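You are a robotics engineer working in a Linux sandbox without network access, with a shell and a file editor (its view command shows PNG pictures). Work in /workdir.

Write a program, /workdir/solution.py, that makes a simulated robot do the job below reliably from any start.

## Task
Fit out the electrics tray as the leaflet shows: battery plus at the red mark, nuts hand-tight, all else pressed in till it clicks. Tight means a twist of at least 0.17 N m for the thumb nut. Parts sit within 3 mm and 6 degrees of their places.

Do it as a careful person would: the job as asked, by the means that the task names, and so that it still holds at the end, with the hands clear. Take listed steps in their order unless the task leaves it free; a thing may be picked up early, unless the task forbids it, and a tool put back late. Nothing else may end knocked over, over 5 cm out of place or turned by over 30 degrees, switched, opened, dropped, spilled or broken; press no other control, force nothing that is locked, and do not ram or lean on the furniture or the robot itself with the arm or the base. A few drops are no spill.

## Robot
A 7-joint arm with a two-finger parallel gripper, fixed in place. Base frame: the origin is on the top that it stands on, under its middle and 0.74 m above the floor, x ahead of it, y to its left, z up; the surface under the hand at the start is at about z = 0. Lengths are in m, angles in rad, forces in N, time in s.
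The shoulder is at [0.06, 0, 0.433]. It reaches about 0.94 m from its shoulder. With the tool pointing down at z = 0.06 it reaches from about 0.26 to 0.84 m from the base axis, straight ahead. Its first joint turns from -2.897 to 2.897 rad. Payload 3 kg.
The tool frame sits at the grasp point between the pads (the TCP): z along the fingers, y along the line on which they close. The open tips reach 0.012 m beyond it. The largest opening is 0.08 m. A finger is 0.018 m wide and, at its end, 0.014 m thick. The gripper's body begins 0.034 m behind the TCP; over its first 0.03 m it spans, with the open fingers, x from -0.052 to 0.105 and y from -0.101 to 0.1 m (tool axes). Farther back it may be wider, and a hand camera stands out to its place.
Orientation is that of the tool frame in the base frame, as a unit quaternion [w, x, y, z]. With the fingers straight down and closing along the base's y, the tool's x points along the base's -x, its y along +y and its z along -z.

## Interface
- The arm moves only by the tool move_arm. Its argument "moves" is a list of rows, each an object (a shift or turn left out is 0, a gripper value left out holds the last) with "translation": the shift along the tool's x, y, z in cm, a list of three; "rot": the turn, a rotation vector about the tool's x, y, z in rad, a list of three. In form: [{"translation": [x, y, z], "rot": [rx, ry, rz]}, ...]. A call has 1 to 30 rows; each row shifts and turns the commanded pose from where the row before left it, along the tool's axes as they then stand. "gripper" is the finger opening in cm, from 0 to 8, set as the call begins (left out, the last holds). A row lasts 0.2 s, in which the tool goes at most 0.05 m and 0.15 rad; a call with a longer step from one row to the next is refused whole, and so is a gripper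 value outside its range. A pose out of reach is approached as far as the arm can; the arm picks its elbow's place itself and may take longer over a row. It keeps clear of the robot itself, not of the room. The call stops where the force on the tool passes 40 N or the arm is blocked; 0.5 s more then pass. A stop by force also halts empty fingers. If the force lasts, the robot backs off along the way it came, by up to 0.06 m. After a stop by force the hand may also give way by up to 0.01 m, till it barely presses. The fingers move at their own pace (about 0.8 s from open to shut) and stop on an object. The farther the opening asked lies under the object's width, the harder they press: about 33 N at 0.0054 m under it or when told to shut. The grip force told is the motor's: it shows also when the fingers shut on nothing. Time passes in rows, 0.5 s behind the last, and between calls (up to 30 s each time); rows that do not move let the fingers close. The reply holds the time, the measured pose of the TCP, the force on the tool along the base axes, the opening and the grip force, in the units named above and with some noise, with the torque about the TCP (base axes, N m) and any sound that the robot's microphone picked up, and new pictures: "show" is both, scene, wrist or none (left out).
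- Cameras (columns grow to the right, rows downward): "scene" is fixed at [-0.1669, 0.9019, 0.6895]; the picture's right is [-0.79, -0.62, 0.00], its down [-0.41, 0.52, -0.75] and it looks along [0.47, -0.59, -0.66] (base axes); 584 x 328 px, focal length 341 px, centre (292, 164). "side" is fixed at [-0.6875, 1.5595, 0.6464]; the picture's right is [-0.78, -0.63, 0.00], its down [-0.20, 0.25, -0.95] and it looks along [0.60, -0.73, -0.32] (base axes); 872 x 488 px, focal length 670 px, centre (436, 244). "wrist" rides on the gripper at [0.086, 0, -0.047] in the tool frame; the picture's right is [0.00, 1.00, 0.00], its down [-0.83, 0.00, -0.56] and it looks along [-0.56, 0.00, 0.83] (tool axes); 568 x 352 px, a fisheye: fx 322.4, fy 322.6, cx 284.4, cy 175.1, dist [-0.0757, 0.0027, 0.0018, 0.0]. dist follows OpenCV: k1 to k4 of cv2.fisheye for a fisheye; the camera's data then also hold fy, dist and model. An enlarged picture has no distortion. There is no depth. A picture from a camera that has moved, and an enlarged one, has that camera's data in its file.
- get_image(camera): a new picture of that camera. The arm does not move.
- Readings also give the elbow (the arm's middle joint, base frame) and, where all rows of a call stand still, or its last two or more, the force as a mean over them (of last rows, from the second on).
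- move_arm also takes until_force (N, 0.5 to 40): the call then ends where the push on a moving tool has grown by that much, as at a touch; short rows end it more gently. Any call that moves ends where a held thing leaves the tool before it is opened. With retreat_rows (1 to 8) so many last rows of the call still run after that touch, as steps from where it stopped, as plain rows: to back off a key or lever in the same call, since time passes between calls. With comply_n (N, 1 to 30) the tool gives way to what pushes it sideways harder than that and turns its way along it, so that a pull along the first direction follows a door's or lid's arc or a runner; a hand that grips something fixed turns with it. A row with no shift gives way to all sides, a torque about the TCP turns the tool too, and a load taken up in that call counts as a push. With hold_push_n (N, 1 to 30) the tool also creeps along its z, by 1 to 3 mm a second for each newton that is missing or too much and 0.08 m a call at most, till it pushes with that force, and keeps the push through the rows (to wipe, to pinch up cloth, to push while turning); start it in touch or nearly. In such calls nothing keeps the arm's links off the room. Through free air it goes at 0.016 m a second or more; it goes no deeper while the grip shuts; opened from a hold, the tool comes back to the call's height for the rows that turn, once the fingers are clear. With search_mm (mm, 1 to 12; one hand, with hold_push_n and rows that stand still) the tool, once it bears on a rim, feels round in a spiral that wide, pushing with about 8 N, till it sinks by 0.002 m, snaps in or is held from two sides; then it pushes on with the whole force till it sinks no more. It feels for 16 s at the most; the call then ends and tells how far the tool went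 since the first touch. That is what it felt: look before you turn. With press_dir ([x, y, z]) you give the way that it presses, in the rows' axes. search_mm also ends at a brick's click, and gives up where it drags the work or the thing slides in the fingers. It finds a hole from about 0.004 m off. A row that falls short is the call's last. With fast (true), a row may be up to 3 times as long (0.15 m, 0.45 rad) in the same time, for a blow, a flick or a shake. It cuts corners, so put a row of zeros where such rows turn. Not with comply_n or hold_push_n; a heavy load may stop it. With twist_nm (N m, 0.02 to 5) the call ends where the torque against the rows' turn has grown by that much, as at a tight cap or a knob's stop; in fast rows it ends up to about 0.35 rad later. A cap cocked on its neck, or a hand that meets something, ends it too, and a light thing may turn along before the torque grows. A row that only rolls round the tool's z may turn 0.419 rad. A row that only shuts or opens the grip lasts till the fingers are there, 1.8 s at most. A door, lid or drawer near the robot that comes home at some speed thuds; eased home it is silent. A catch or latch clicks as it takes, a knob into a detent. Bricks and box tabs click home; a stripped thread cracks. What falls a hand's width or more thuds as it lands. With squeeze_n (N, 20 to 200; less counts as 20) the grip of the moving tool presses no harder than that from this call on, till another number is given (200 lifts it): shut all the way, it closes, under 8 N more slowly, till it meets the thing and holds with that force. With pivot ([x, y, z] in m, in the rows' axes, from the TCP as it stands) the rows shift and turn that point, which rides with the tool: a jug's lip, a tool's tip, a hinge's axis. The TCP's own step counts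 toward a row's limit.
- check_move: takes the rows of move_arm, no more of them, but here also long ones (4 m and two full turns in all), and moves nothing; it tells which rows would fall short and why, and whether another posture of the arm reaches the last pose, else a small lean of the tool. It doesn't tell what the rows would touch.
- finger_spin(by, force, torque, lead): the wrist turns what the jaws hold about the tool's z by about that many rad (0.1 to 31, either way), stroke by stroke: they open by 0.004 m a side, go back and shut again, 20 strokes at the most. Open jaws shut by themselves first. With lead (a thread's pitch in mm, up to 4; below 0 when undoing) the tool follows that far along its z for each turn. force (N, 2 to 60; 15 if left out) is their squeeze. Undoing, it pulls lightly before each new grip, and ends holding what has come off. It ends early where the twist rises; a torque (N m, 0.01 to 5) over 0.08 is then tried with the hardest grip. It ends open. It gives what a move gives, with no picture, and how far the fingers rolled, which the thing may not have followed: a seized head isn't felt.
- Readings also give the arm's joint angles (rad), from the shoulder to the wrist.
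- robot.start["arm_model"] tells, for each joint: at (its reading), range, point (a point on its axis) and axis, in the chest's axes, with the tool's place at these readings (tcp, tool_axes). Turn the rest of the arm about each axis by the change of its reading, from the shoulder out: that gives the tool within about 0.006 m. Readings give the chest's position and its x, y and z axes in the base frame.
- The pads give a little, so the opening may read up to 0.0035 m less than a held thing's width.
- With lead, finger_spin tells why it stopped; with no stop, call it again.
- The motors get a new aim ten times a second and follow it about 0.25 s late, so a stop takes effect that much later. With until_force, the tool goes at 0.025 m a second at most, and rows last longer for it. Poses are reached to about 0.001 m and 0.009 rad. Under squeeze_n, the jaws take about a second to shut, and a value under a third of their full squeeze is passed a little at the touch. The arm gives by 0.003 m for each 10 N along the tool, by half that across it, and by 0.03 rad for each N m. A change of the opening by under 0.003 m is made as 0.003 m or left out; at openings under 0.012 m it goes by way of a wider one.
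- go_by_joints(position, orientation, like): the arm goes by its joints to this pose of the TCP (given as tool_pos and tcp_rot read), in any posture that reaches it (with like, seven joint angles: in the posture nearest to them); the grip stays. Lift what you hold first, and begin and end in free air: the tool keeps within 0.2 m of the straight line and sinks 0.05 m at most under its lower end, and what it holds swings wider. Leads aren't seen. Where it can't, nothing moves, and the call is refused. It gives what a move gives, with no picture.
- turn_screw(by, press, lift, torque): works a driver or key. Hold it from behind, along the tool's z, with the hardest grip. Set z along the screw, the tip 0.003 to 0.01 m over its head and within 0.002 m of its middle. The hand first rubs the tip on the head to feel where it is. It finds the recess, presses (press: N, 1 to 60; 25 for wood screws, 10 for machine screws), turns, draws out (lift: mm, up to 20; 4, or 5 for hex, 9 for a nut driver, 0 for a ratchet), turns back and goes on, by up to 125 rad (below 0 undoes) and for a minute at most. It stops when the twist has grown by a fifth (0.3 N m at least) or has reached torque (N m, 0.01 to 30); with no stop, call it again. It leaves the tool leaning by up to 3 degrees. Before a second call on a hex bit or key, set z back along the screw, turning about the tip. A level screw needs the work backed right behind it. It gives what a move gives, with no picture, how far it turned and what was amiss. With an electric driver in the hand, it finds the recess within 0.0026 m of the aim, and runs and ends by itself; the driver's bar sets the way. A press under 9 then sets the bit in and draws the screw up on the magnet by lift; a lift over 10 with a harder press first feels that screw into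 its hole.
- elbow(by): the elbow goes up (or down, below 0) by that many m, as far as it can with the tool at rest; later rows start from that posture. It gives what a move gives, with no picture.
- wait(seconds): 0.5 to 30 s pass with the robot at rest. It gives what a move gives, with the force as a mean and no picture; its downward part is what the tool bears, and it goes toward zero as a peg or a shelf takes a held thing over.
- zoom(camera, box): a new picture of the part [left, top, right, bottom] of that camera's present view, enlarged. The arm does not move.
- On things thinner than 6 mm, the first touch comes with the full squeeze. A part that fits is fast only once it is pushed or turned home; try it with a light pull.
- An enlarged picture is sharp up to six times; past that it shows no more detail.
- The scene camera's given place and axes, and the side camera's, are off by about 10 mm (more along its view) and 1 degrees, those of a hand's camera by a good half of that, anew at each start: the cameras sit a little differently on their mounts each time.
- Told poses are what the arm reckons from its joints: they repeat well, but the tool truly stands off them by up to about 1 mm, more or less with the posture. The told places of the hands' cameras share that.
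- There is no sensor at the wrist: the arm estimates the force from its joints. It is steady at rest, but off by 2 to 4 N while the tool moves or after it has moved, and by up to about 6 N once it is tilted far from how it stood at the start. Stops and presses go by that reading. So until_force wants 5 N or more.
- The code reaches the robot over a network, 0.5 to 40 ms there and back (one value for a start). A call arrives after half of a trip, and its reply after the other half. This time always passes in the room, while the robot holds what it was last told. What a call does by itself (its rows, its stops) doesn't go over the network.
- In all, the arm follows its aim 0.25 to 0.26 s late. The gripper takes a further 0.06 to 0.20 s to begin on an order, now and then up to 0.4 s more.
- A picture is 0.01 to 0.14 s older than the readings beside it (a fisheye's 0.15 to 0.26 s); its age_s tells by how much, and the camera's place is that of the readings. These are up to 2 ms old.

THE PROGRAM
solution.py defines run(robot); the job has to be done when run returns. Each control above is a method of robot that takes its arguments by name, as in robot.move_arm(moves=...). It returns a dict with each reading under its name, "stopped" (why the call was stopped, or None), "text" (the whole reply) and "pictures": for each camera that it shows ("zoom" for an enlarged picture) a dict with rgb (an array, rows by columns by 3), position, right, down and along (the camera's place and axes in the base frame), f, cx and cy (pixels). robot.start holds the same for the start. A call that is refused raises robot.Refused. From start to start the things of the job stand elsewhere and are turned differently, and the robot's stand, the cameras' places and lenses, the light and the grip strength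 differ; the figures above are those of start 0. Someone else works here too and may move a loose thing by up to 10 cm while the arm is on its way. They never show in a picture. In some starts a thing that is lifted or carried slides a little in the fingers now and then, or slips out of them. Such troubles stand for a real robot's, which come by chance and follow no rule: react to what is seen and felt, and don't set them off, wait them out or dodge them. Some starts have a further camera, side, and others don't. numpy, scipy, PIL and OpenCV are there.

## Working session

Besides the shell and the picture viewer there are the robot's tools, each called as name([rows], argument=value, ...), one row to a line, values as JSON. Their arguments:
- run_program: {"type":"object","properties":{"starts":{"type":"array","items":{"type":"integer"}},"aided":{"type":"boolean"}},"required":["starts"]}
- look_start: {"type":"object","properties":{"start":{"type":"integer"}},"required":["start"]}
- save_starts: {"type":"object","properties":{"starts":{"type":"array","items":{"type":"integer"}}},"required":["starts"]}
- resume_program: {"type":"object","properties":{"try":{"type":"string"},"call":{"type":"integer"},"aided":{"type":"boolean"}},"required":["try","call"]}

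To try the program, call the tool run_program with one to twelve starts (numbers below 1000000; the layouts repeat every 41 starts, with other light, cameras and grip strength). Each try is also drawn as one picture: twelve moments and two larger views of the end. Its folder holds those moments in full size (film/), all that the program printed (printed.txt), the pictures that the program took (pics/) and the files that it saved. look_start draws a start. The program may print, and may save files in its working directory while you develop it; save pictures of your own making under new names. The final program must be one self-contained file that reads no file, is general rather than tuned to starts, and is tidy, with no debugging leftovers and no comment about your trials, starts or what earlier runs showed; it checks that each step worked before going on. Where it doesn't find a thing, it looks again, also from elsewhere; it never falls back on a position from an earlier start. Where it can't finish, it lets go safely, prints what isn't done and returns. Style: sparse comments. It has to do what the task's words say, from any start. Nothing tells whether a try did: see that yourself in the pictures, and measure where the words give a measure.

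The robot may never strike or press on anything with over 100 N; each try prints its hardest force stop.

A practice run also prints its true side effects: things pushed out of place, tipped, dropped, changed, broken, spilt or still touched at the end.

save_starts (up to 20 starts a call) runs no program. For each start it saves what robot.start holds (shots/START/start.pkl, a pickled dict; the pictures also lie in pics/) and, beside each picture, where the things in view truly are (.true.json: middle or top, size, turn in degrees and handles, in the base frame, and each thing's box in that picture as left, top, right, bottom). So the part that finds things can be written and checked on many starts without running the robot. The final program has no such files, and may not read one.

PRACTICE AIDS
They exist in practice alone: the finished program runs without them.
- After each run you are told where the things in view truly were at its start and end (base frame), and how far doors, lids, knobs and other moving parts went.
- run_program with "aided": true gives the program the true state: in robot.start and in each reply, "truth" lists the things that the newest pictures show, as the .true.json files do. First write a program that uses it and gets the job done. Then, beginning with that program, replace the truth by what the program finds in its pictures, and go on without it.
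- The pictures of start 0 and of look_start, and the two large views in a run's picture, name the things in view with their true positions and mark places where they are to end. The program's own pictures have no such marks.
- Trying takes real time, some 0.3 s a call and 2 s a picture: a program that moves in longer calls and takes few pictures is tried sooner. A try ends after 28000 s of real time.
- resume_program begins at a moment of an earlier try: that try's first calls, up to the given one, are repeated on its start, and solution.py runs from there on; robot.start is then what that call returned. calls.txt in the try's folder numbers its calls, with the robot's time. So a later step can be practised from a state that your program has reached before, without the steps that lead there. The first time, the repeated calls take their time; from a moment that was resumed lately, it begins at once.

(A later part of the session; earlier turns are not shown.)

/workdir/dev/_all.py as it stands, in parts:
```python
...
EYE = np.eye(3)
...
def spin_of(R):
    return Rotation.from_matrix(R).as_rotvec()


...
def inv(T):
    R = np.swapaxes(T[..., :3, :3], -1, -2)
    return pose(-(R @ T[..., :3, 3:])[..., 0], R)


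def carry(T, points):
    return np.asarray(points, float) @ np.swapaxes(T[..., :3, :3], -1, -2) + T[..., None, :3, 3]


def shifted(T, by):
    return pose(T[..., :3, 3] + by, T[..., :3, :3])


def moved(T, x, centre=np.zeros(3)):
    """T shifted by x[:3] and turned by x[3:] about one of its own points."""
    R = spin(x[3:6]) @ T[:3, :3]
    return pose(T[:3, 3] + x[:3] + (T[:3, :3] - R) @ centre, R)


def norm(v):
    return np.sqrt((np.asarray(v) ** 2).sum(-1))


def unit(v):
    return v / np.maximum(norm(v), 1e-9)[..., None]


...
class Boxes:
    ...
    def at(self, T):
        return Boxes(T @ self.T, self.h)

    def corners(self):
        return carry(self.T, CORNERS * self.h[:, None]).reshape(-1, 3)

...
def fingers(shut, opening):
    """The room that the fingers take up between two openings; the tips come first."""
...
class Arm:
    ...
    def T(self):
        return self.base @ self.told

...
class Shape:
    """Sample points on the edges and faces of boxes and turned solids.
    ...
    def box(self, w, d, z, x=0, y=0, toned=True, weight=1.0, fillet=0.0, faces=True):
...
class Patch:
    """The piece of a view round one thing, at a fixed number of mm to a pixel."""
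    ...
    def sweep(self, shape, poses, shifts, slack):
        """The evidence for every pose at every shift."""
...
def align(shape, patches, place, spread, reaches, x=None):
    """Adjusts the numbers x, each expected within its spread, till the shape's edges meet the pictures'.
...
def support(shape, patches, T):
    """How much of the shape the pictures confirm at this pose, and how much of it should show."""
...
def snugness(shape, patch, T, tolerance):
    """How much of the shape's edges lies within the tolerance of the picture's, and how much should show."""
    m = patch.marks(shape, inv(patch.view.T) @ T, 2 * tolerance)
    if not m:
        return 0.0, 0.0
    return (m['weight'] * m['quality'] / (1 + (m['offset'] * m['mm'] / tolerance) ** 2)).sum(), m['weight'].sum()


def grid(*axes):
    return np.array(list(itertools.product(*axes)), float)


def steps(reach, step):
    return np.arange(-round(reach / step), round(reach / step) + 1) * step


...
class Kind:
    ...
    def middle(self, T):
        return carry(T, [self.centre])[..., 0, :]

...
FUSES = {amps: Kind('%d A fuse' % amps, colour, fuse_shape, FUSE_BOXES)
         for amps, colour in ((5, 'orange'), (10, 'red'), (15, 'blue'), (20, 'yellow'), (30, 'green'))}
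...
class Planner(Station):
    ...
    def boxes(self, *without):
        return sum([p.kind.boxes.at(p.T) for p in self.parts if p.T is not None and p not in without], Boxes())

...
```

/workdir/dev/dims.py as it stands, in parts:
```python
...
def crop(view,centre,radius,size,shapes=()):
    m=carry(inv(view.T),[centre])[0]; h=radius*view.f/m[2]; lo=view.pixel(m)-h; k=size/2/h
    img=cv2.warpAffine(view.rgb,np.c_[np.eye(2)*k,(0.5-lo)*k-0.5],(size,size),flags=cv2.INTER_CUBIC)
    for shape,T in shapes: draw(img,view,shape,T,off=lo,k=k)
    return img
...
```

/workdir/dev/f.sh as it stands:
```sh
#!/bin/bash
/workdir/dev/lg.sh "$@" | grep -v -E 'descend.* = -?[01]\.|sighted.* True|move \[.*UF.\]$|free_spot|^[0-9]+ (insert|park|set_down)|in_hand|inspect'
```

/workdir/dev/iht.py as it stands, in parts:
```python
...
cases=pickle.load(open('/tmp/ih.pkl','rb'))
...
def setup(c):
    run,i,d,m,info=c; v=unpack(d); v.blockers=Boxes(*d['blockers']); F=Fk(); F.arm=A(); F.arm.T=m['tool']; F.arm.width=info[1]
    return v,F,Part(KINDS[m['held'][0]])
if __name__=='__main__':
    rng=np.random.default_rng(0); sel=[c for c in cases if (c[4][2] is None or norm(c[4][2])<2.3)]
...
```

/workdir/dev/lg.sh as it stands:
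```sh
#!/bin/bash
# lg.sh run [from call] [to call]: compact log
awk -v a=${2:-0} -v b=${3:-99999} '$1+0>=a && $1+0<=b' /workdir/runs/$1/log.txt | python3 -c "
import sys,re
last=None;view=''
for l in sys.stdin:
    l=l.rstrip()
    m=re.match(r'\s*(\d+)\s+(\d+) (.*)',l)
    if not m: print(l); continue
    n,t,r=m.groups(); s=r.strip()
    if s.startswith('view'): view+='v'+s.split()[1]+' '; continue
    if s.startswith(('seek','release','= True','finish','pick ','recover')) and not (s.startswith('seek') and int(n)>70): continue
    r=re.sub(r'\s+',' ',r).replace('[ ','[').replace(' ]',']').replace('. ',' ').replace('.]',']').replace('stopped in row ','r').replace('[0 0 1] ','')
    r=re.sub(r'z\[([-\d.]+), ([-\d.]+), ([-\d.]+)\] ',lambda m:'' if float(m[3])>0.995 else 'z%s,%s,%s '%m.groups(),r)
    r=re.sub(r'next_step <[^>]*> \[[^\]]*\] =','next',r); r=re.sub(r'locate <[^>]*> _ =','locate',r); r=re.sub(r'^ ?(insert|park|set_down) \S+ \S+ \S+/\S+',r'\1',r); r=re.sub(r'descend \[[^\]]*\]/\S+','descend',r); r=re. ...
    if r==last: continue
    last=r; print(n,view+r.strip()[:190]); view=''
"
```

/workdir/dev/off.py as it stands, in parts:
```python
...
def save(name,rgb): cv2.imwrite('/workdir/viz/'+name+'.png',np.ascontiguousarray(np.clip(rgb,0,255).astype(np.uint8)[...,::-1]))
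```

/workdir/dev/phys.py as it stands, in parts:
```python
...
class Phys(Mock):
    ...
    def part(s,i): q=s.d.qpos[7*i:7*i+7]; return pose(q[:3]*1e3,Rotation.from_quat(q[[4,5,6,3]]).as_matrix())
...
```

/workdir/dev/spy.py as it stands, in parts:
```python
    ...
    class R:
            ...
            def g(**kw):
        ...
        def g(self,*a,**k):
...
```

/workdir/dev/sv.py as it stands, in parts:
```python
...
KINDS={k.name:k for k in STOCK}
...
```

```bash
cd /workdir/dev; cat sv.py | head -60; cat > t86.py <<'E'
from iht import *
def variant(asym):
  def in_hand(self, view, part, loose=False):
        kind, hand, held = part.kind, self.arm.T, inv(part.centred)
        size = np.clip(kind.radius / 11.5, 1, 2.3)
        pads = fingers(self.arm.width - 1.2, self.arm.width).at(hand)
        patch = Patch(view, kind.middle(hand @ held), kind.radius + 12 * size, kind.colour, 0.15 * size, pads, kind.accent)
        to_camera = inv(view.T) @ hand
        sight = unit((kind.middle(held) - inv(to_camera)[:3, 3]) * (1, 0, 1))
        axes = np.array([sight, EYE[1], np.cross(sight, EYE[1])])
        def attempt(start):
            def place(x):
                return moved(start, np.r_[x[:3] @ axes, x[3:]], kind.centre)
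            spread, reaches = (0.8, 0.8, 0.8, 0.02, 0.04, 0.02), np.sqrt(size) * np.array([1.5, 1, 0.6, 0.4])
            found = place(align(kind.shape, [patch], lambda x: [to_camera @ place(x)], spread, reaches))
            counts = support(kind.shape, [patch], hand @ found), snugness(kind.shape, patch, hand @ found, 0.15 * size)
            d=(kind.middle(found) - kind.middle(held))/size
            slide, turn = norm(d[::2]), norm(spin_of(found[:3, :3] @ held[:3, :3].T))
            rise=max(d@hand[2,:3]-0.7,0); sink=max(-d[2]-0.7,0)
            return (sum(good / max(due, 1.5 * kind.radius) for good, due in counts)
                    - 0.16 * np.tanh(slide / 2) - (0.45 if loose else 1.2) * turn - asym*(0.3 if loose else 1)*sink), found
        def best_of_moves(origin, moves):
            return max((attempt(moved(origin, move, kind.centre)) for move in moves), key=lambda item: item[0])
        slides = grid(size * steps(6.75, 0.75), steps(1.2, 1.2), size * steps(6.75, 0.75))
        turns = grid([0], steps(0.3, 0.1) if loose else steps(0.06, 0.06), [0])
        poses = np.array([moved(held, np.r_[0, 0, 0, turn], kind.centre) for turn in turns])
        votes, moves = patch.sweep(kind.shape, hand @ poses, slides @ axes @ hand[:3, :3].T, 0.5 * size), [np.zeros(6)]
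        if asym and not loose: votes[:,(slides@axes)[:,2]<-2.5*size]=-np.inf
        for _ in range(9):
            i, j = np.unravel_index(votes.argmax(), votes.shape)
            moves.append(np.r_[slides[j] @ axes, turns[i]])
            votes[:, norm((slides - slides[j]) / (2.5, 1.5, 1.2)) < size] = -np.inf
        found = best_of_moves(held, moves)[1]
        found = best_of_moves(found, [np.r_[size * far * sight, 0, 0, 0] for far in steps(6, 1.2)])[1]
        score, found = best_of_moves(found, [(0, y, 0, 0, turn, 0) for y in steps(1.3, 1.3) for turn in steps(0.12, 0.12)])
        return (inv(found) if score > 0.55 else part.G), score
  return in_hand
def thick(t,l=19.05):
    for k in FUSES.values():
        shape=Shape(np.clip(k.radius / 9, 2, 4), 0.8*np.sort(k.boxes.h[0])[1])
        shape.box(t, l, (6.8, 18.5))
        for y in (-4.7, 4.7): shape.box(1, 5.3, (-0.25, 6.8), 0, y, toned=False, weight=1.5)
        k.shape=shape
def truth(c):
    k=KINDS[c[3]['held'][0]]; R=c[3]['tool'][:3,:3]; bb=(k.corners.min(0)+k.corners.max(0))/2
    return carry(inv(c[3]['G2']),[bb])[0]-R.T@c[4][2],bb
def run(f,ids):
    out=[]
    for n in ids:
        c=cases[n]; v,F,p=setup(c); t,bb=truth(c); p.G=c[3]['held'][1]
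        if not c[4][5]:
            H=inv(p.G); p.G=inv(shifted(H,(t-carry(H,[bb])[0])*(1,0,1)))
        G,s=f(F,v,p); e=carry(inv(G),[bb])[0]-t
        out.append(np.r_[n,e,F.arm.T[:3,:3]@e,s,c[4][1]<8])
    return np.array(out)
def rep(name,o):
    for k in (1,0):
        a=o[o[:,-1]==k]; lat=norm(a[:,4:6]); bad=norm(a[:,1:4])>2.4; g=a[~bad]
        print(name,'thick' if k else 'wide ','n',len(a),'lat>1.1: %d  >1.6: %d'%((lat>1.1).sum(),(lat>1.6).sum()),'bad',a[bad,0].astype(int),'mean',g[:,[1,2,3,7]].mean(0).round(2),'sd',g[:,1:4].std(0).round(2),flush=True)
ids=[n for n,c in enumerate(cases) if c[4][2] is not None and 'A fuse' in c[3]['held'][0] and c[4][5] and c[0]>'044']
if __name__=='__main__':
    print(len(ids)); ids=sorted(set(ids[::2]+[1909,1911,1915,1920,1922,1930,1938,1941,1959,1735,1614,1487,1646,1908,1853,1965]))
    ids=[n for n in ids if cases[n][4][2] is not None and 'A fuse' in cases[n][3]['held'][0]]
    for t,a in ([(4.55,0),(4.55,0.08),(4.7,0.08)],[(4.8,0),(4.8,0.08),(4.95,0.08)])[int(sys.argv[1])]:
        thick(t); t0=time.time(); rep('t%.2f a%.2f'%(t,a),run(variant(a),ids))
    print(time.time()-t0)
E
export OMP_NUM_THREADS=1 OPENBLAS_NUM_THREADS=1; (python3 t86.py 0 > /tmp/a0.txt 2>&1 &) ; sleep 4; timeout 560 python3 t86.py 1; cat /tmp/a0.txt
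```

```text
# sv.py run ids... : contact sheet of spy views with overlays
from dims import *
KINDS={k.name:k for k in STOCK}
def spy(run):
    D=pickle.load(open(glob.glob('/workdir/runs/%s/spy.pkl'%run)[0],'rb')); return D
def getview(D,i):
    d,m=D['views'][i]; v=unpack(d); v.blockers=Boxes(*d['blockers']); v.meta=m; return v
if __name__=='__main__':
    D=spy(sys.argv[1]); ims=[]; size=int(os.environ.get('SZ',480)); ov=int(os.environ.get('OV',1))
    for a in sys.argv[2:]:
        i,*rest=a.split(':'); v=getview(D,int(i)); m=v.meta; shapes=[]
        if m.get('find'): shapes.append((KINDS[m['find'][0]].shape,m['find'][1]))
        if 'G2' in m: shapes.append((KINDS[m['held'][0]].shape,m['tool']@inv(m['G2'])))
        if ov>1: shapes.append((BENCH,np.eye(4)))
        if not ov: shapes=[]
        if rest:
            r=list(map(float,rest[0].split(',')))
            c=np.array(r[:3]) if len(r)>1 else carry(shapes[0][1],[(0,0,9)])[0] if shapes else m['tool'][:3,3]
            img=crop(v,c,r[-1],size,shapes)
        else:
            k=size/max(v.rgb.shape[:2]); img=cv2.resize(v.rgb,None,fx=k,fy=k,interpolation=cv2.INTER_AREA)
            for s,T in shapes: draw(img,v,s,T,k=k)
            img=np.pad(img,((0,size-img.shape[0]),(0,size-img.shape[1]),(0,0)))
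        cv2.putText(img,a,(5,18),0,0.6,(255,255,0),2); ims.append(img)
    n=int(os.environ.get('COLS',3)); ims+= [ims[0]*0]*(-len(ims)%n)
    save('a',np.vstack([np.hstack(ims[i:i+n]) for i in range(0,len(ims),n)]))
613
t4.80 a0.00 thick n 39 lat>1.1: 16  >1.6: 11 bad [ 558  562  780  862 1112 1178 1215 1329 1376 1911] mean [ 0.29 -0.12  0.02  1.44] sd [0.79 0.43 0.71]
t4.80 a0.00 wide  n 276 lat>1.1: 98  >1.6: 43 bad [ 482  488  490  492  510  592  601  649  684  775  858  873  952 1249 1387 1496 1528 1609 1619 1654 1685 1699 1915 1922] mean [-0.13  0.07  0.37  1.53] sd [0.79 0.58 0.57]
t4.80 a0.08 thick n 39 lat>1.1: 15  >1.6: 9 bad [ 558  562 1178 1215 1329 1376 1911] mean [ 0.4  -0.09 -0.1   1.43] sd [0.83 0.41 0.76]
t4.80 a0.08 wide  n 276 lat>1.1: 100  >1.6: 42 bad [ 482  488  490  492  510  592  601  649  858  873 1249 1387 1496 1528 1609 1619 1654 1685 1690 1699] mean [-0.14  0.07  0.38  1.53] sd [0.78 0.58 0.57]
t4.95 a0.08 thick n 39 lat>1.1: 13  >1.6: 8 bad [ 558  862 1178] mean [ 0.18 -0.1   0.08  1.47] sd [0.89 0.44 0.73]
t4.95 a0.08 wide  n 276 lat>1.1: 91  >1.6: 50 bad [ 482  488  490  492  506  556  592  601  649  858  869  922 1227 1249 1414 1496 1524 1528 1609 1619 1654 1657 1690 1699 1742 1813 1920 1928 1938 2048] mean [-0.17  0.06  0.43  1.51] sd [0.76 0.58 0.54]
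90.25606346130371
613
t4.55 a0.00 thick n 39 lat>1.1: 19  >1.6: 13 bad [ 558  562  862 1112 1115 1178 1215 1735 1909 1911 1941 1959] mean [ 0.41 -0.06 -0.18  1.41] sd [0.77 0.5  0.63]
t4.55 a0.00 wide  n 276 lat>1.1: 94  >1.6: 42 bad [ 490  506  510  592  597  601  626  646  649  684  775  837  858  952  963 1140 1327 1487 1496 1524 1528 1609 1614 1619 1646 1685 1699 1728 1796 1915 1920 1922 1924
 1928 1930 1932 1936 1938] mean [0.03 0.06 0.22 1.53] sd [0.73 0.56 0.64]
t4.55 a0.08 thick n 39 lat>1.1: 13  >1.6: 8 bad [ 558  562 1112 1178 1215 1909 1911] mean [ 0.28 -0.05 -0.01  1.38] sd [0.71 0.48 0.62]
t4.55 a0.08 wide  n 276 lat>1.1: 94  >1.6: 39 bad [ 490  506  510  592  601  626  646  649  684  775  858  963 1140 1487 1496 1524 1528 1609 1619 1646 1685 1699 1796 1920] mean [0.02 0.05 0.25 1.52] sd [0.74 0.58 0.61]
t4.70 a0.08 thick n 39 lat>1.1: 14  >1.6: 5 bad [ 558  839 1178 1215 1911] mean [ 0.27 -0.06 -0.07  1.42] sd [0.75 0.44 0.75]
t4.70 a0.08 wide  n 276 lat>1.1: 96  >1.6: 41 bad [ 482  490  492  506  510  556  592  601  646  649  684  858  963 1249 1496 1524 1528 1609 1619 1654 1685 1690 1699 1813] mean [-0.05  0.07  0.3   1.53] sd [0.77 0.57 0.58]
90.96506428718567
```

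```bash
cd /workdir/dev; cat > t87.py <<'E'
from t86 import *
thick(4.7); ids=[int(a) for a in sys.argv[1:]]; ims=[]; f=variant(0.08)
for n in ids:
    c=cases[n]; v,F,p=setup(c); t,bb=truth(c); p.G=c[3]['held'][1]
    if not c[4][5]:
        H=inv(p.G); p.G=inv(shifted(H,(t-carry(H,[bb])[0])*(1,0,1)))
    G,s=f(F,v,p); e=carry(inv(G),[bb])[0]-t
    print(n,c[0],c[4][5],'err',e.round(1),'prior err',(carry(inv(p.G),[bb])[0]-t).round(1),'s %.2f'%s,c[4][3:5])
    T=F.arm.T@inv(G)
    img=crop(v,carry(T,[(0,0,9)])[0],17,330,[(p.kind.shape,T)]); cv2.putText(img,str(n),(5,18),0,0.6,(255,255,0),2); ims.append(img)
ims+=[ims[0]*0]*(-len(ims)%4); save('a',np.vstack([np.hstack(ims[i:i+4]) for i in range(0,len(ims),4)]))
E
python3 t87.py 558 839 1178 1215 1911 1909 1249 1496 1524 1609 1654 1813
```

```text
558 044_start43 True err [ 2.1  0.1 -1.4] prior err [ 2.5  1.9 -0.6] s 1.51 (0, 3)
839 044_start80 True err [ 2.5 -0.5 -1. ] prior err [ 0.5 -1.6 -0.7] s 1.58 (0, 0)
1178 046_start145 True err [-1.7 -1.   2. ] prior err [-1.1 -2.   0. ] s 1.50 (91, 90)
1215 046_start84 True err [ 3.2 -0.1 -2. ] prior err [-1.1 -0.9 -1.3] s 1.59 (1, 1)
1911 049_start144 True err [ 2.8 -0.5 -0.6] prior err [ 2.6 -1.  -0.6] s 1.16 (2, 2)
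1909 049_start144 True err [ 0.9 -0.1 -1.5] prior err [-1.4 -0.8 -1. ] s 1.41 (0, 0)
1249 046_start87 True err [-1.9 -0.2  2.3] prior err [0.9 1.  0.4] s 1.48 (0, 1)
1496 047_start127 True err [ 2.3 -3.  -1.3] prior err [ 3.  -4.3 -1.2] s 1.36 (6, 11)
1524 047_start130 True err [-2.2  0.8  1.5] prior err [-3.1  2.4  0.5] s 1.36 (92, 90)
1609 047_start133 True err [ 0.4 -2.7 -0.2] prior err [ 1.3 -1.8  0.4] s 1.58 (91, 92)
1654 047_start134 True err [-1.8  0.   2.2] prior err [0.1 1.  2. ] s 1.42 (4, 12)
1813 049_start141 True err [-1.7  0.4  1.6] prior err [-1.8  1.   0.6] s 1.58 (8, 12)
```

View /workdir/viz/a.png

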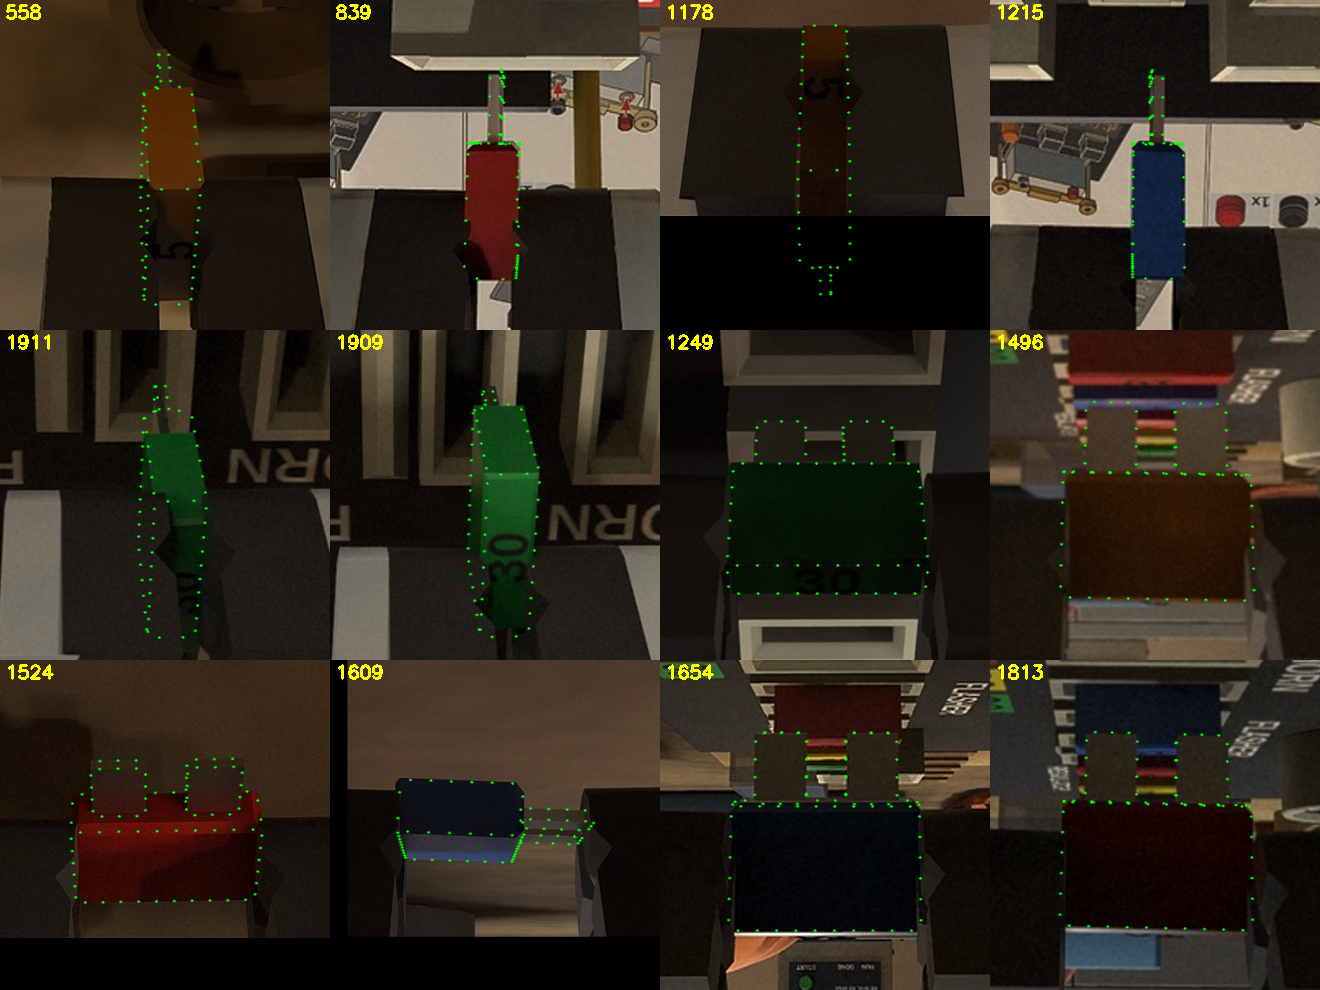

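```bash
cd /workdir/dev; cat ed.py; cat g.sh; cd ..; dev/g.sh 049_start141 135 175 | cut -c1-230; echo; dev/g.sh 049_start150 78 130 | cut -c1-230
```

```text
def sub(f,a,b,n=1):
    import glob
    p=glob.glob('/workdir/src/%s*'%f)[0]; s=open(p).read(); assert s.count(a)>=1,(f,a); assert n!=1 or s.count(a)==1,(f,a,s.count(a)); open(p,'w').write(s.replace(a,b))
def cut(f,a,b,new):
    import glob
    p=glob.glob('/workdir/src/%s*'%f)[0]; s=open(p).read(); assert s.count(a)==1,(f,a,s.count(a)); i=s.index(a); j=s.index(b,i+1) if b else len(s); open(p,'w').write(s[:i]+new+s[j:])
#!/bin/bash
/workdir/dev/f.sh "$@" | grep -v -E 'refused|play _|hunt <|Trouble the arm was stopped|ending <|next_step <' | sed -E 's/v[0-9]+ //g; s/ \([0-9]+s cpu\)//; s/ tilt [0-9]+\/[0-9]+//; s/ F \[[^]]*\] w0.0 \[.*left the tool.*/ DROP/' | cut -c1-130
136 drive = -0.12
141 ###### [20 A fuse -28] rss 303
141 next (8.1 20 A fuse P=[302.1 17.4 23.3]/y-262,t0 floor w19 )
151 descend 4.00 = 7.69
152 !pick Trouble the fingers met something beside the 20 A fuse
158 locate ([301.6 20.8 11.5] z0.13,-0.99,-0.0 0.88 R) ERR[0.6 -0.2 -0.5]
158 next (8.2 20 A fuse P=[302.1 17.3 23.3]/y-82,t0 floor w19 )

78 drive = -0.55
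83 ###### [20 A fuse -28] rss 298
83 next (7.9 20 A fuse P=[335.5 130.1 22.6]/y-125,t0 floor w19 )
94 descend 4.78 = 10.79
95 !pick Trouble the fingers met something beside the 20 A fuse
102 locate ([339.7 135.8 11.2] z0.58,0.82,0.0 0.64 R) ERR[0.7 -0.2 -0.8]
105 locate ([340.1 135.6 11.3] z0.58,0.82,0.0 0.72 R) ERR[1.1 -0.4 -0.7]
105 next (7.6 20 A fuse P=[336.1 130 22.1]/y54,t0 floor w19 )
112 descend 4.78 = 11.12
113 !pick Trouble the fingers met something beside the 20 A fuse
120 locate ([339.7 135.3 11.9] z0.57,0.82,-0.0 0.76 R) ERR[0.7 -0.7 -0.1]
120 next (9.8 20 A fuse P=[337.2 131.8 24.8]/y55,t25 floor w19 )
```

```bash
cd /workdir; grep -n -E '^(1[34][0-9]|15[0-9]) ' runs/049_start141/log.txt | cut -c1-220 | head -40; grep -n -E '^(8[0-9]|9[0-9]|10[0-9]) ' runs/049_start150/log.txt | cut -c1-220 | head -30; sed -n 1,147p src/40_bench.py
```

```text
# ---------------------------------------------------------------- the bench

BOARD_TOP, PLATE_TOP = 9.0, 25.0
FUSE_SOCKETS = [(-108 + 20 * i, -48, 12.1, 26.1, 35) for i in range(6)]
SOCKETS = FUSE_SOCKETS + [(-100, 4, 37.2, 31.2, 40.6), (-35, 4, 37.2, 31.2, 40.6),
                          (95, -40, 29.1, 29.1, 37), (95, 58, 37.1, 21.1, 37)]
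ROUND_SOCKET = (30, 4, 36, 40.5)
STUDS = [(-115, 67), (25, 67)]
STUD_TOP = 131.0
LABELS = [(x, -77, 16.5, 12.6) for x, *_ in FUSE_SOCKETS] + [(-120, 42, 22.4, 22.4)]
HOLDERS = ([(180 + 31 * i, -10, 13.8, 28, 18.2) for i in range(6)]
           + [(190, 50, 39.8, 33.8, 22.7), (255, 50, 39.8, 33.8, 22.7), (205, 115, 39.8, 23.8, 17), (300, 115, 32, 32, 17)])
ROUND_HOLDER = (320, 50, 38, 22.7)
RESTS = [(x, 40, 5.7, 30, 15.5) for x in (-310, -220)]
POCKETS = ([(*holder[:4], BOARD_TOP) for holder in HOLDERS[6:]] + [(*socket[:4], PLATE_TOP) for socket in SOCKETS[6:]]
           + [(*ROUND_HOLDER[:3], 0, BOARD_TOP), (*ROUND_SOCKET[:3], 0, PLATE_TOP)])
RAIL = (0, 156, 719.5, 7.7, 19.4)


def walls(x, y, w, d, top, foot, thick=3.0):
    boxes = Boxes()
    for s in (-0.5, 0.5):
        boxes += Boxes.block(thick, d, (foot, top), x + s * (w - thick), y)
        boxes += Boxes.block(w, thick, (foot, top), x, y + s * (d - thick))
    return boxes


def round_wall(x, y, d, top, foot):
    R = rot(2, around(12))
    return Boxes(pose(R[:, :, 0] * (d / 2 - 1.5) + (x, y, (top + foot) / 2), R), [(1.5, d / 7.5, (top - foot) / 2)] * 12)


GROUND = (Boxes.span((-570, 600), (-400, 445), (-40, 0))
          + Boxes.span((-360, 360), (-110, 160), (-5, BOARD_TOP))
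          + Boxes.block(290, 200, (0, 18)) + Boxes.block(280, 190, (0, PLATE_TOP)))
NESTS = sum([walls(*s, PLATE_TOP) for s in SOCKETS] + [walls(*h, BOARD_TOP) for h in HOLDERS]
            + [Boxes.block(6, 30, (PLATE_TOP, 33), -58 + s, -48) for s in (-61, 61)]
            + [Boxes.block(w, d, (0, top), x, y) for x, y, w, d, top in RESTS + [RAIL]],
            walls(-45, 58, 122, 47, 49, PLATE_TOP)
            + round_wall(*ROUND_SOCKET, PLATE_TOP) + round_wall(*ROUND_HOLDER, BOARD_TOP))
FITTINGS = sum([Boxes.block(6, 6, (PLATE_TOP, STUD_TOP), *s) for s in STUDS], NESTS)
ROOM = Boxes.span((-900, 900), (440, 600), (0, 1500)) + Boxes.span((600, 1100), (-360, 440), (0, 130))
LEAN = rot(0, -0.524)
LEAFLET = Boxes.span((-213, 213), (0, 60), (-4, 310)).at(pose(R=LEAN))
LEAFLET_ANYWHERE = Boxes.span((-350, 350), (-55, 60), (-4, 320)).at(pose((0, 229, 0), LEAN))
STAND = (Boxes.span((-260, 148), (-135, 220), (66, 102)) + Boxes.drum(220, (98, 250), 40, 0)
         + Boxes.drum(170, (250, 520), 60, 0) + Boxes.block(90, 90, (66, 1200), -170, 170))


def tray_shape(step):
    shape = Shape(step)
    for x, y, w, d, top in SOCKETS:
        shape.box(w, d, (PLATE_TOP, top), x, y)
    x, y, d, top = ROUND_SOCKET
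    shape.turned([(d, PLATE_TOP), (d, top)], x, y)
    for x, y, w, d in LABELS:
        shape.patch(w, d, (x, y, PLATE_TOP))
    return shape


def bench_shape():
    shape = tray_shape(6).box(719.5, 269.3, (0, BOARD_TOP), 0, 25.2, toned=False)
    for x, y, w, d, top in HOLDERS[:-1] + RESTS + [RAIL, (0, 0, 289.7, 199.7, 17.9)]:
        shape.box(w, d, (BOARD_TOP, top), x, y, toned=False)
    return shape


TRAY, ROUGH_TRAY, BENCH = tray_shape(4), tray_shape(9), bench_shape()
TRAY_MIDDLE = np.array([-10, -10, 30.0])
TRAY_CORNERS = np.array(list(itertools.product((-140, 130), (-95, 80), [30.0])))


def white_balance(views):
    bare = np.r_[grid(range(20, 66, 4), range(-85, -35, 4), [PLATE_TOP]), grid(range(60, 130, 4), range(-10, 20, 4), [PLATE_TOP])]
    grey = np.median([np.median(sample(view.rgb, view.project(bare)[:, None])[:, 0], 0) for view in views], 0)
    return (grey[1] / grey).astype(np.float32)


def tray_candidates(view, count=2):
    """Likely poses of the tray in a view from high above, best first."""
    grain = 4.0
    centre = view.on_level(np.array(view.rgb.shape[1::-1]) / 2, 20)[0]
    xs, ys = centre[0] + steps(700, grain), centre[1] + steps(700, grain)
    rgb, valid = view.plan(xs, ys, 30)
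    image = tone(rgb.astype(np.float32), 'bright')
    image[~valid] = np.median(image[valid])
    image = cv2.GaussianBlur(image, (0, 0), 1.0)
    model = np.ones((440, 440), np.float32)
    model[120:320, 75:365] = 0
    x, y, d, _ = ROUND_SOCKET
    cv2.circle(model, (220 + x, 220 + y), 17, 1.6, 3)
    for level, thickness, marks in ((1.6, 3, SOCKETS), (1.3, -1, LABELS)):
        for x, y, w, d, *_ in marks:
            a, b = (np.round(220 + np.array([x, y]) + s * np.array([w - 2, d - 2]) / 2).astype(int) for s in (-1, 1))
            cv2.rectangle(model, tuple(a.tolist()), tuple(b.tolist()), level, thickness)
    model = cv2.GaussianBlur(model, (0, 0), grain)
    X, Y = np.meshgrid(*[steps(184, grain)] * 2)
    found = []
    for yaw in around(120):
        uv = np.stack([X, Y], -1) @ rot(2, yaw)[:2, :2]
        mask = (abs(uv) < (157, 110)).all(-1)
        template = sample(model, uv + 220)
        template = ((template - template[mask].mean()) * mask).astype(np.float32)
        mask = mask.astype(np.float32)
        total, squares = (cv2.matchTemplate(v, mask, cv2.TM_CCORR) for v in (image, image ** 2))
        spread = np.sqrt(np.maximum(squares - total ** 2 / mask.sum(), 0.03 * mask.sum()))
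        score = cv2.matchTemplate(image, template, cv2.TM_CCORR) / spread / np.linalg.norm(template)
        i, j = np.unravel_index(score.argmax(), score.shape)
        found.append((score[i, j], pose((xs[j + len(X) // 2], ys[i + len(X) // 2], 0), rot(2, yaw))))
    best = []
    for score, T in sorted(found, key=lambda item: -item[0]):
        if all(abs(T - other)[:3, :3].max() > 0.3 for _, other in best):
            best.append((score, T))
    return [T for _, T in best[:count]]


def tray_in(view, T, reach=21, blockers=Boxes()):
    """The tray's pose near T in one view, and the share of its edges that the picture confirms."""
    centre = carry(T, [TRAY_MIDDLE])[0]
    patch = Patch(view, centre, 170, 'bright', 0.5, blockers)
    sight = unit(centre - view.eye)
    for slack, far, turn in ((3, reach, 0.06), (1.5, 3, 0.015)):
        poses = np.array([moved(T, np.r_[sight * depth, 0, 0, yaw], TRAY_MIDDLE)
                          for yaw in steps(turn, slack / 150) for depth in steps(far * 0.8, 2 * slack)])
        shifts = grid(steps(far, slack), steps(far, slack), [0])
        scores = patch.sweep(ROUGH_TRAY, poses, shifts, slack)
        i, j = np.unravel_index(scores.argmax(), scores.shape)
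        T = shifted(poses[i], shifts[j])
    T = fit(TRAY, [patch], T, [8, 8, 8, 0.02, 0.02, 0.02], (2.5, 1.5, 1, 0.6), TRAY_MIDDLE)
    good, due = support(TRAY, [patch], T)
    return T, good / max(due, 300)




def leaflet_in(views):
    """The room that the leaflet takes up, by its foot and its sides."""
    shape, foot, side, normal = Shape(8), 210 * EYE[0], 130 * LEAN[:, 2], -LEAN[:, 1]
    for a, b, out in ((-foot, foot, -LEAN[:, 2]), (foot, foot + side, EYE[0]), (-foot, side - foot, -EYE[0])):
        shape.edge(a, b, normal, normal, out, shape.FLAT, True)
    patches = [Patch(view, view.middle, 600, 'bright', 1.0) for view in views]
    poses, shifts = pose((0, 215, 0), rot(2, steps(0.16, 0.02))), grid(steps(160, 4), steps(52, 4), [0])
    scores = sum(patch.sweep(shape, poses, shifts, 4) for patch in patches)
    i, j = np.unravel_index(scores.argmax(), scores.shape)
    T = fit(shape, patches, shifted(poses[i], shifts[j]), [4, 4, 1, 1e-5, 1e-5, 0.02], (5, 3, 2))
    good, due = support(shape, patches, T)
    return LEAFLET.at(T) if good > max(0.55 * due, 150) else LEAFLET_ANYWHERE
```

```bash
cd /workdir; cat dev/f.sh; dev/f.sh 049_start141 100 200 | cut -c1-200 | grep -v refused | head -50; dev/f.sh 049_start150 1 140 | cut -c1-200 | grep -E '20 A|view|truth' | head -30
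```

```text
#!/bin/bash
/workdir/dev/lg.sh "$@" | grep -v -E 'descend.* = -?[01]\.|sighted.* True|move \[.*UF.\]$|free_spot|^[0-9]+ (insert|park|set_down)|in_hand|inspect'
114 v18 v19 locate ([-97.3 -47.9 33.8] z0.43,-0.0,0.9 0.91 R) ERR[0.7 0.1 -0.2] tilt 25/26
114 next (2.6 30 A fuse P=[-93.5 -47.9 51.3]/y-180,t-15 Seat-8^0 w19 )
136 drive = -0.12
141 ###### [20 A fuse -28] rss 303
141 next (8.1 20 A fuse P=[302.1 17.4 23.3]/y-262,t0 floor w19 )
147 play _ = 0.00
151 descend 4.00 = 7.69
152 !pick Trouble the fingers met something beside the 20 A fuse
158 v24 v25 locate ([301.6 20.8 11.5] z0.13,-0.99,-0.0 0.88 R) ERR[0.6 -0.2 -0.5] tilt 90/90
158 next (8.2 20 A fuse P=[302.1 17.3 23.3]/y-82,t0 floor w19 )
163 play _ = -0.91
181 next (3.4 20 A fuse P=[-137.1 -147.5 15.5]/y-67,t45 Slot-98^3 w19 )
83 ###### [20 A fuse -28] rss 298
83 next (7.9 20 A fuse P=[335.5 130.1 22.6]/y-125,t0 floor w19 )
95 !pick Trouble the fingers met something beside the 20 A fuse
105 next (7.6 20 A fuse P=[336.1 130 22.1]/y54,t0 floor w19 )
113 !pick Trouble the fingers met something beside the 20 A fuse
120 next (9.8 20 A fuse P=[337.2 131.8 24.8]/y55,t25 floor w19 )
```

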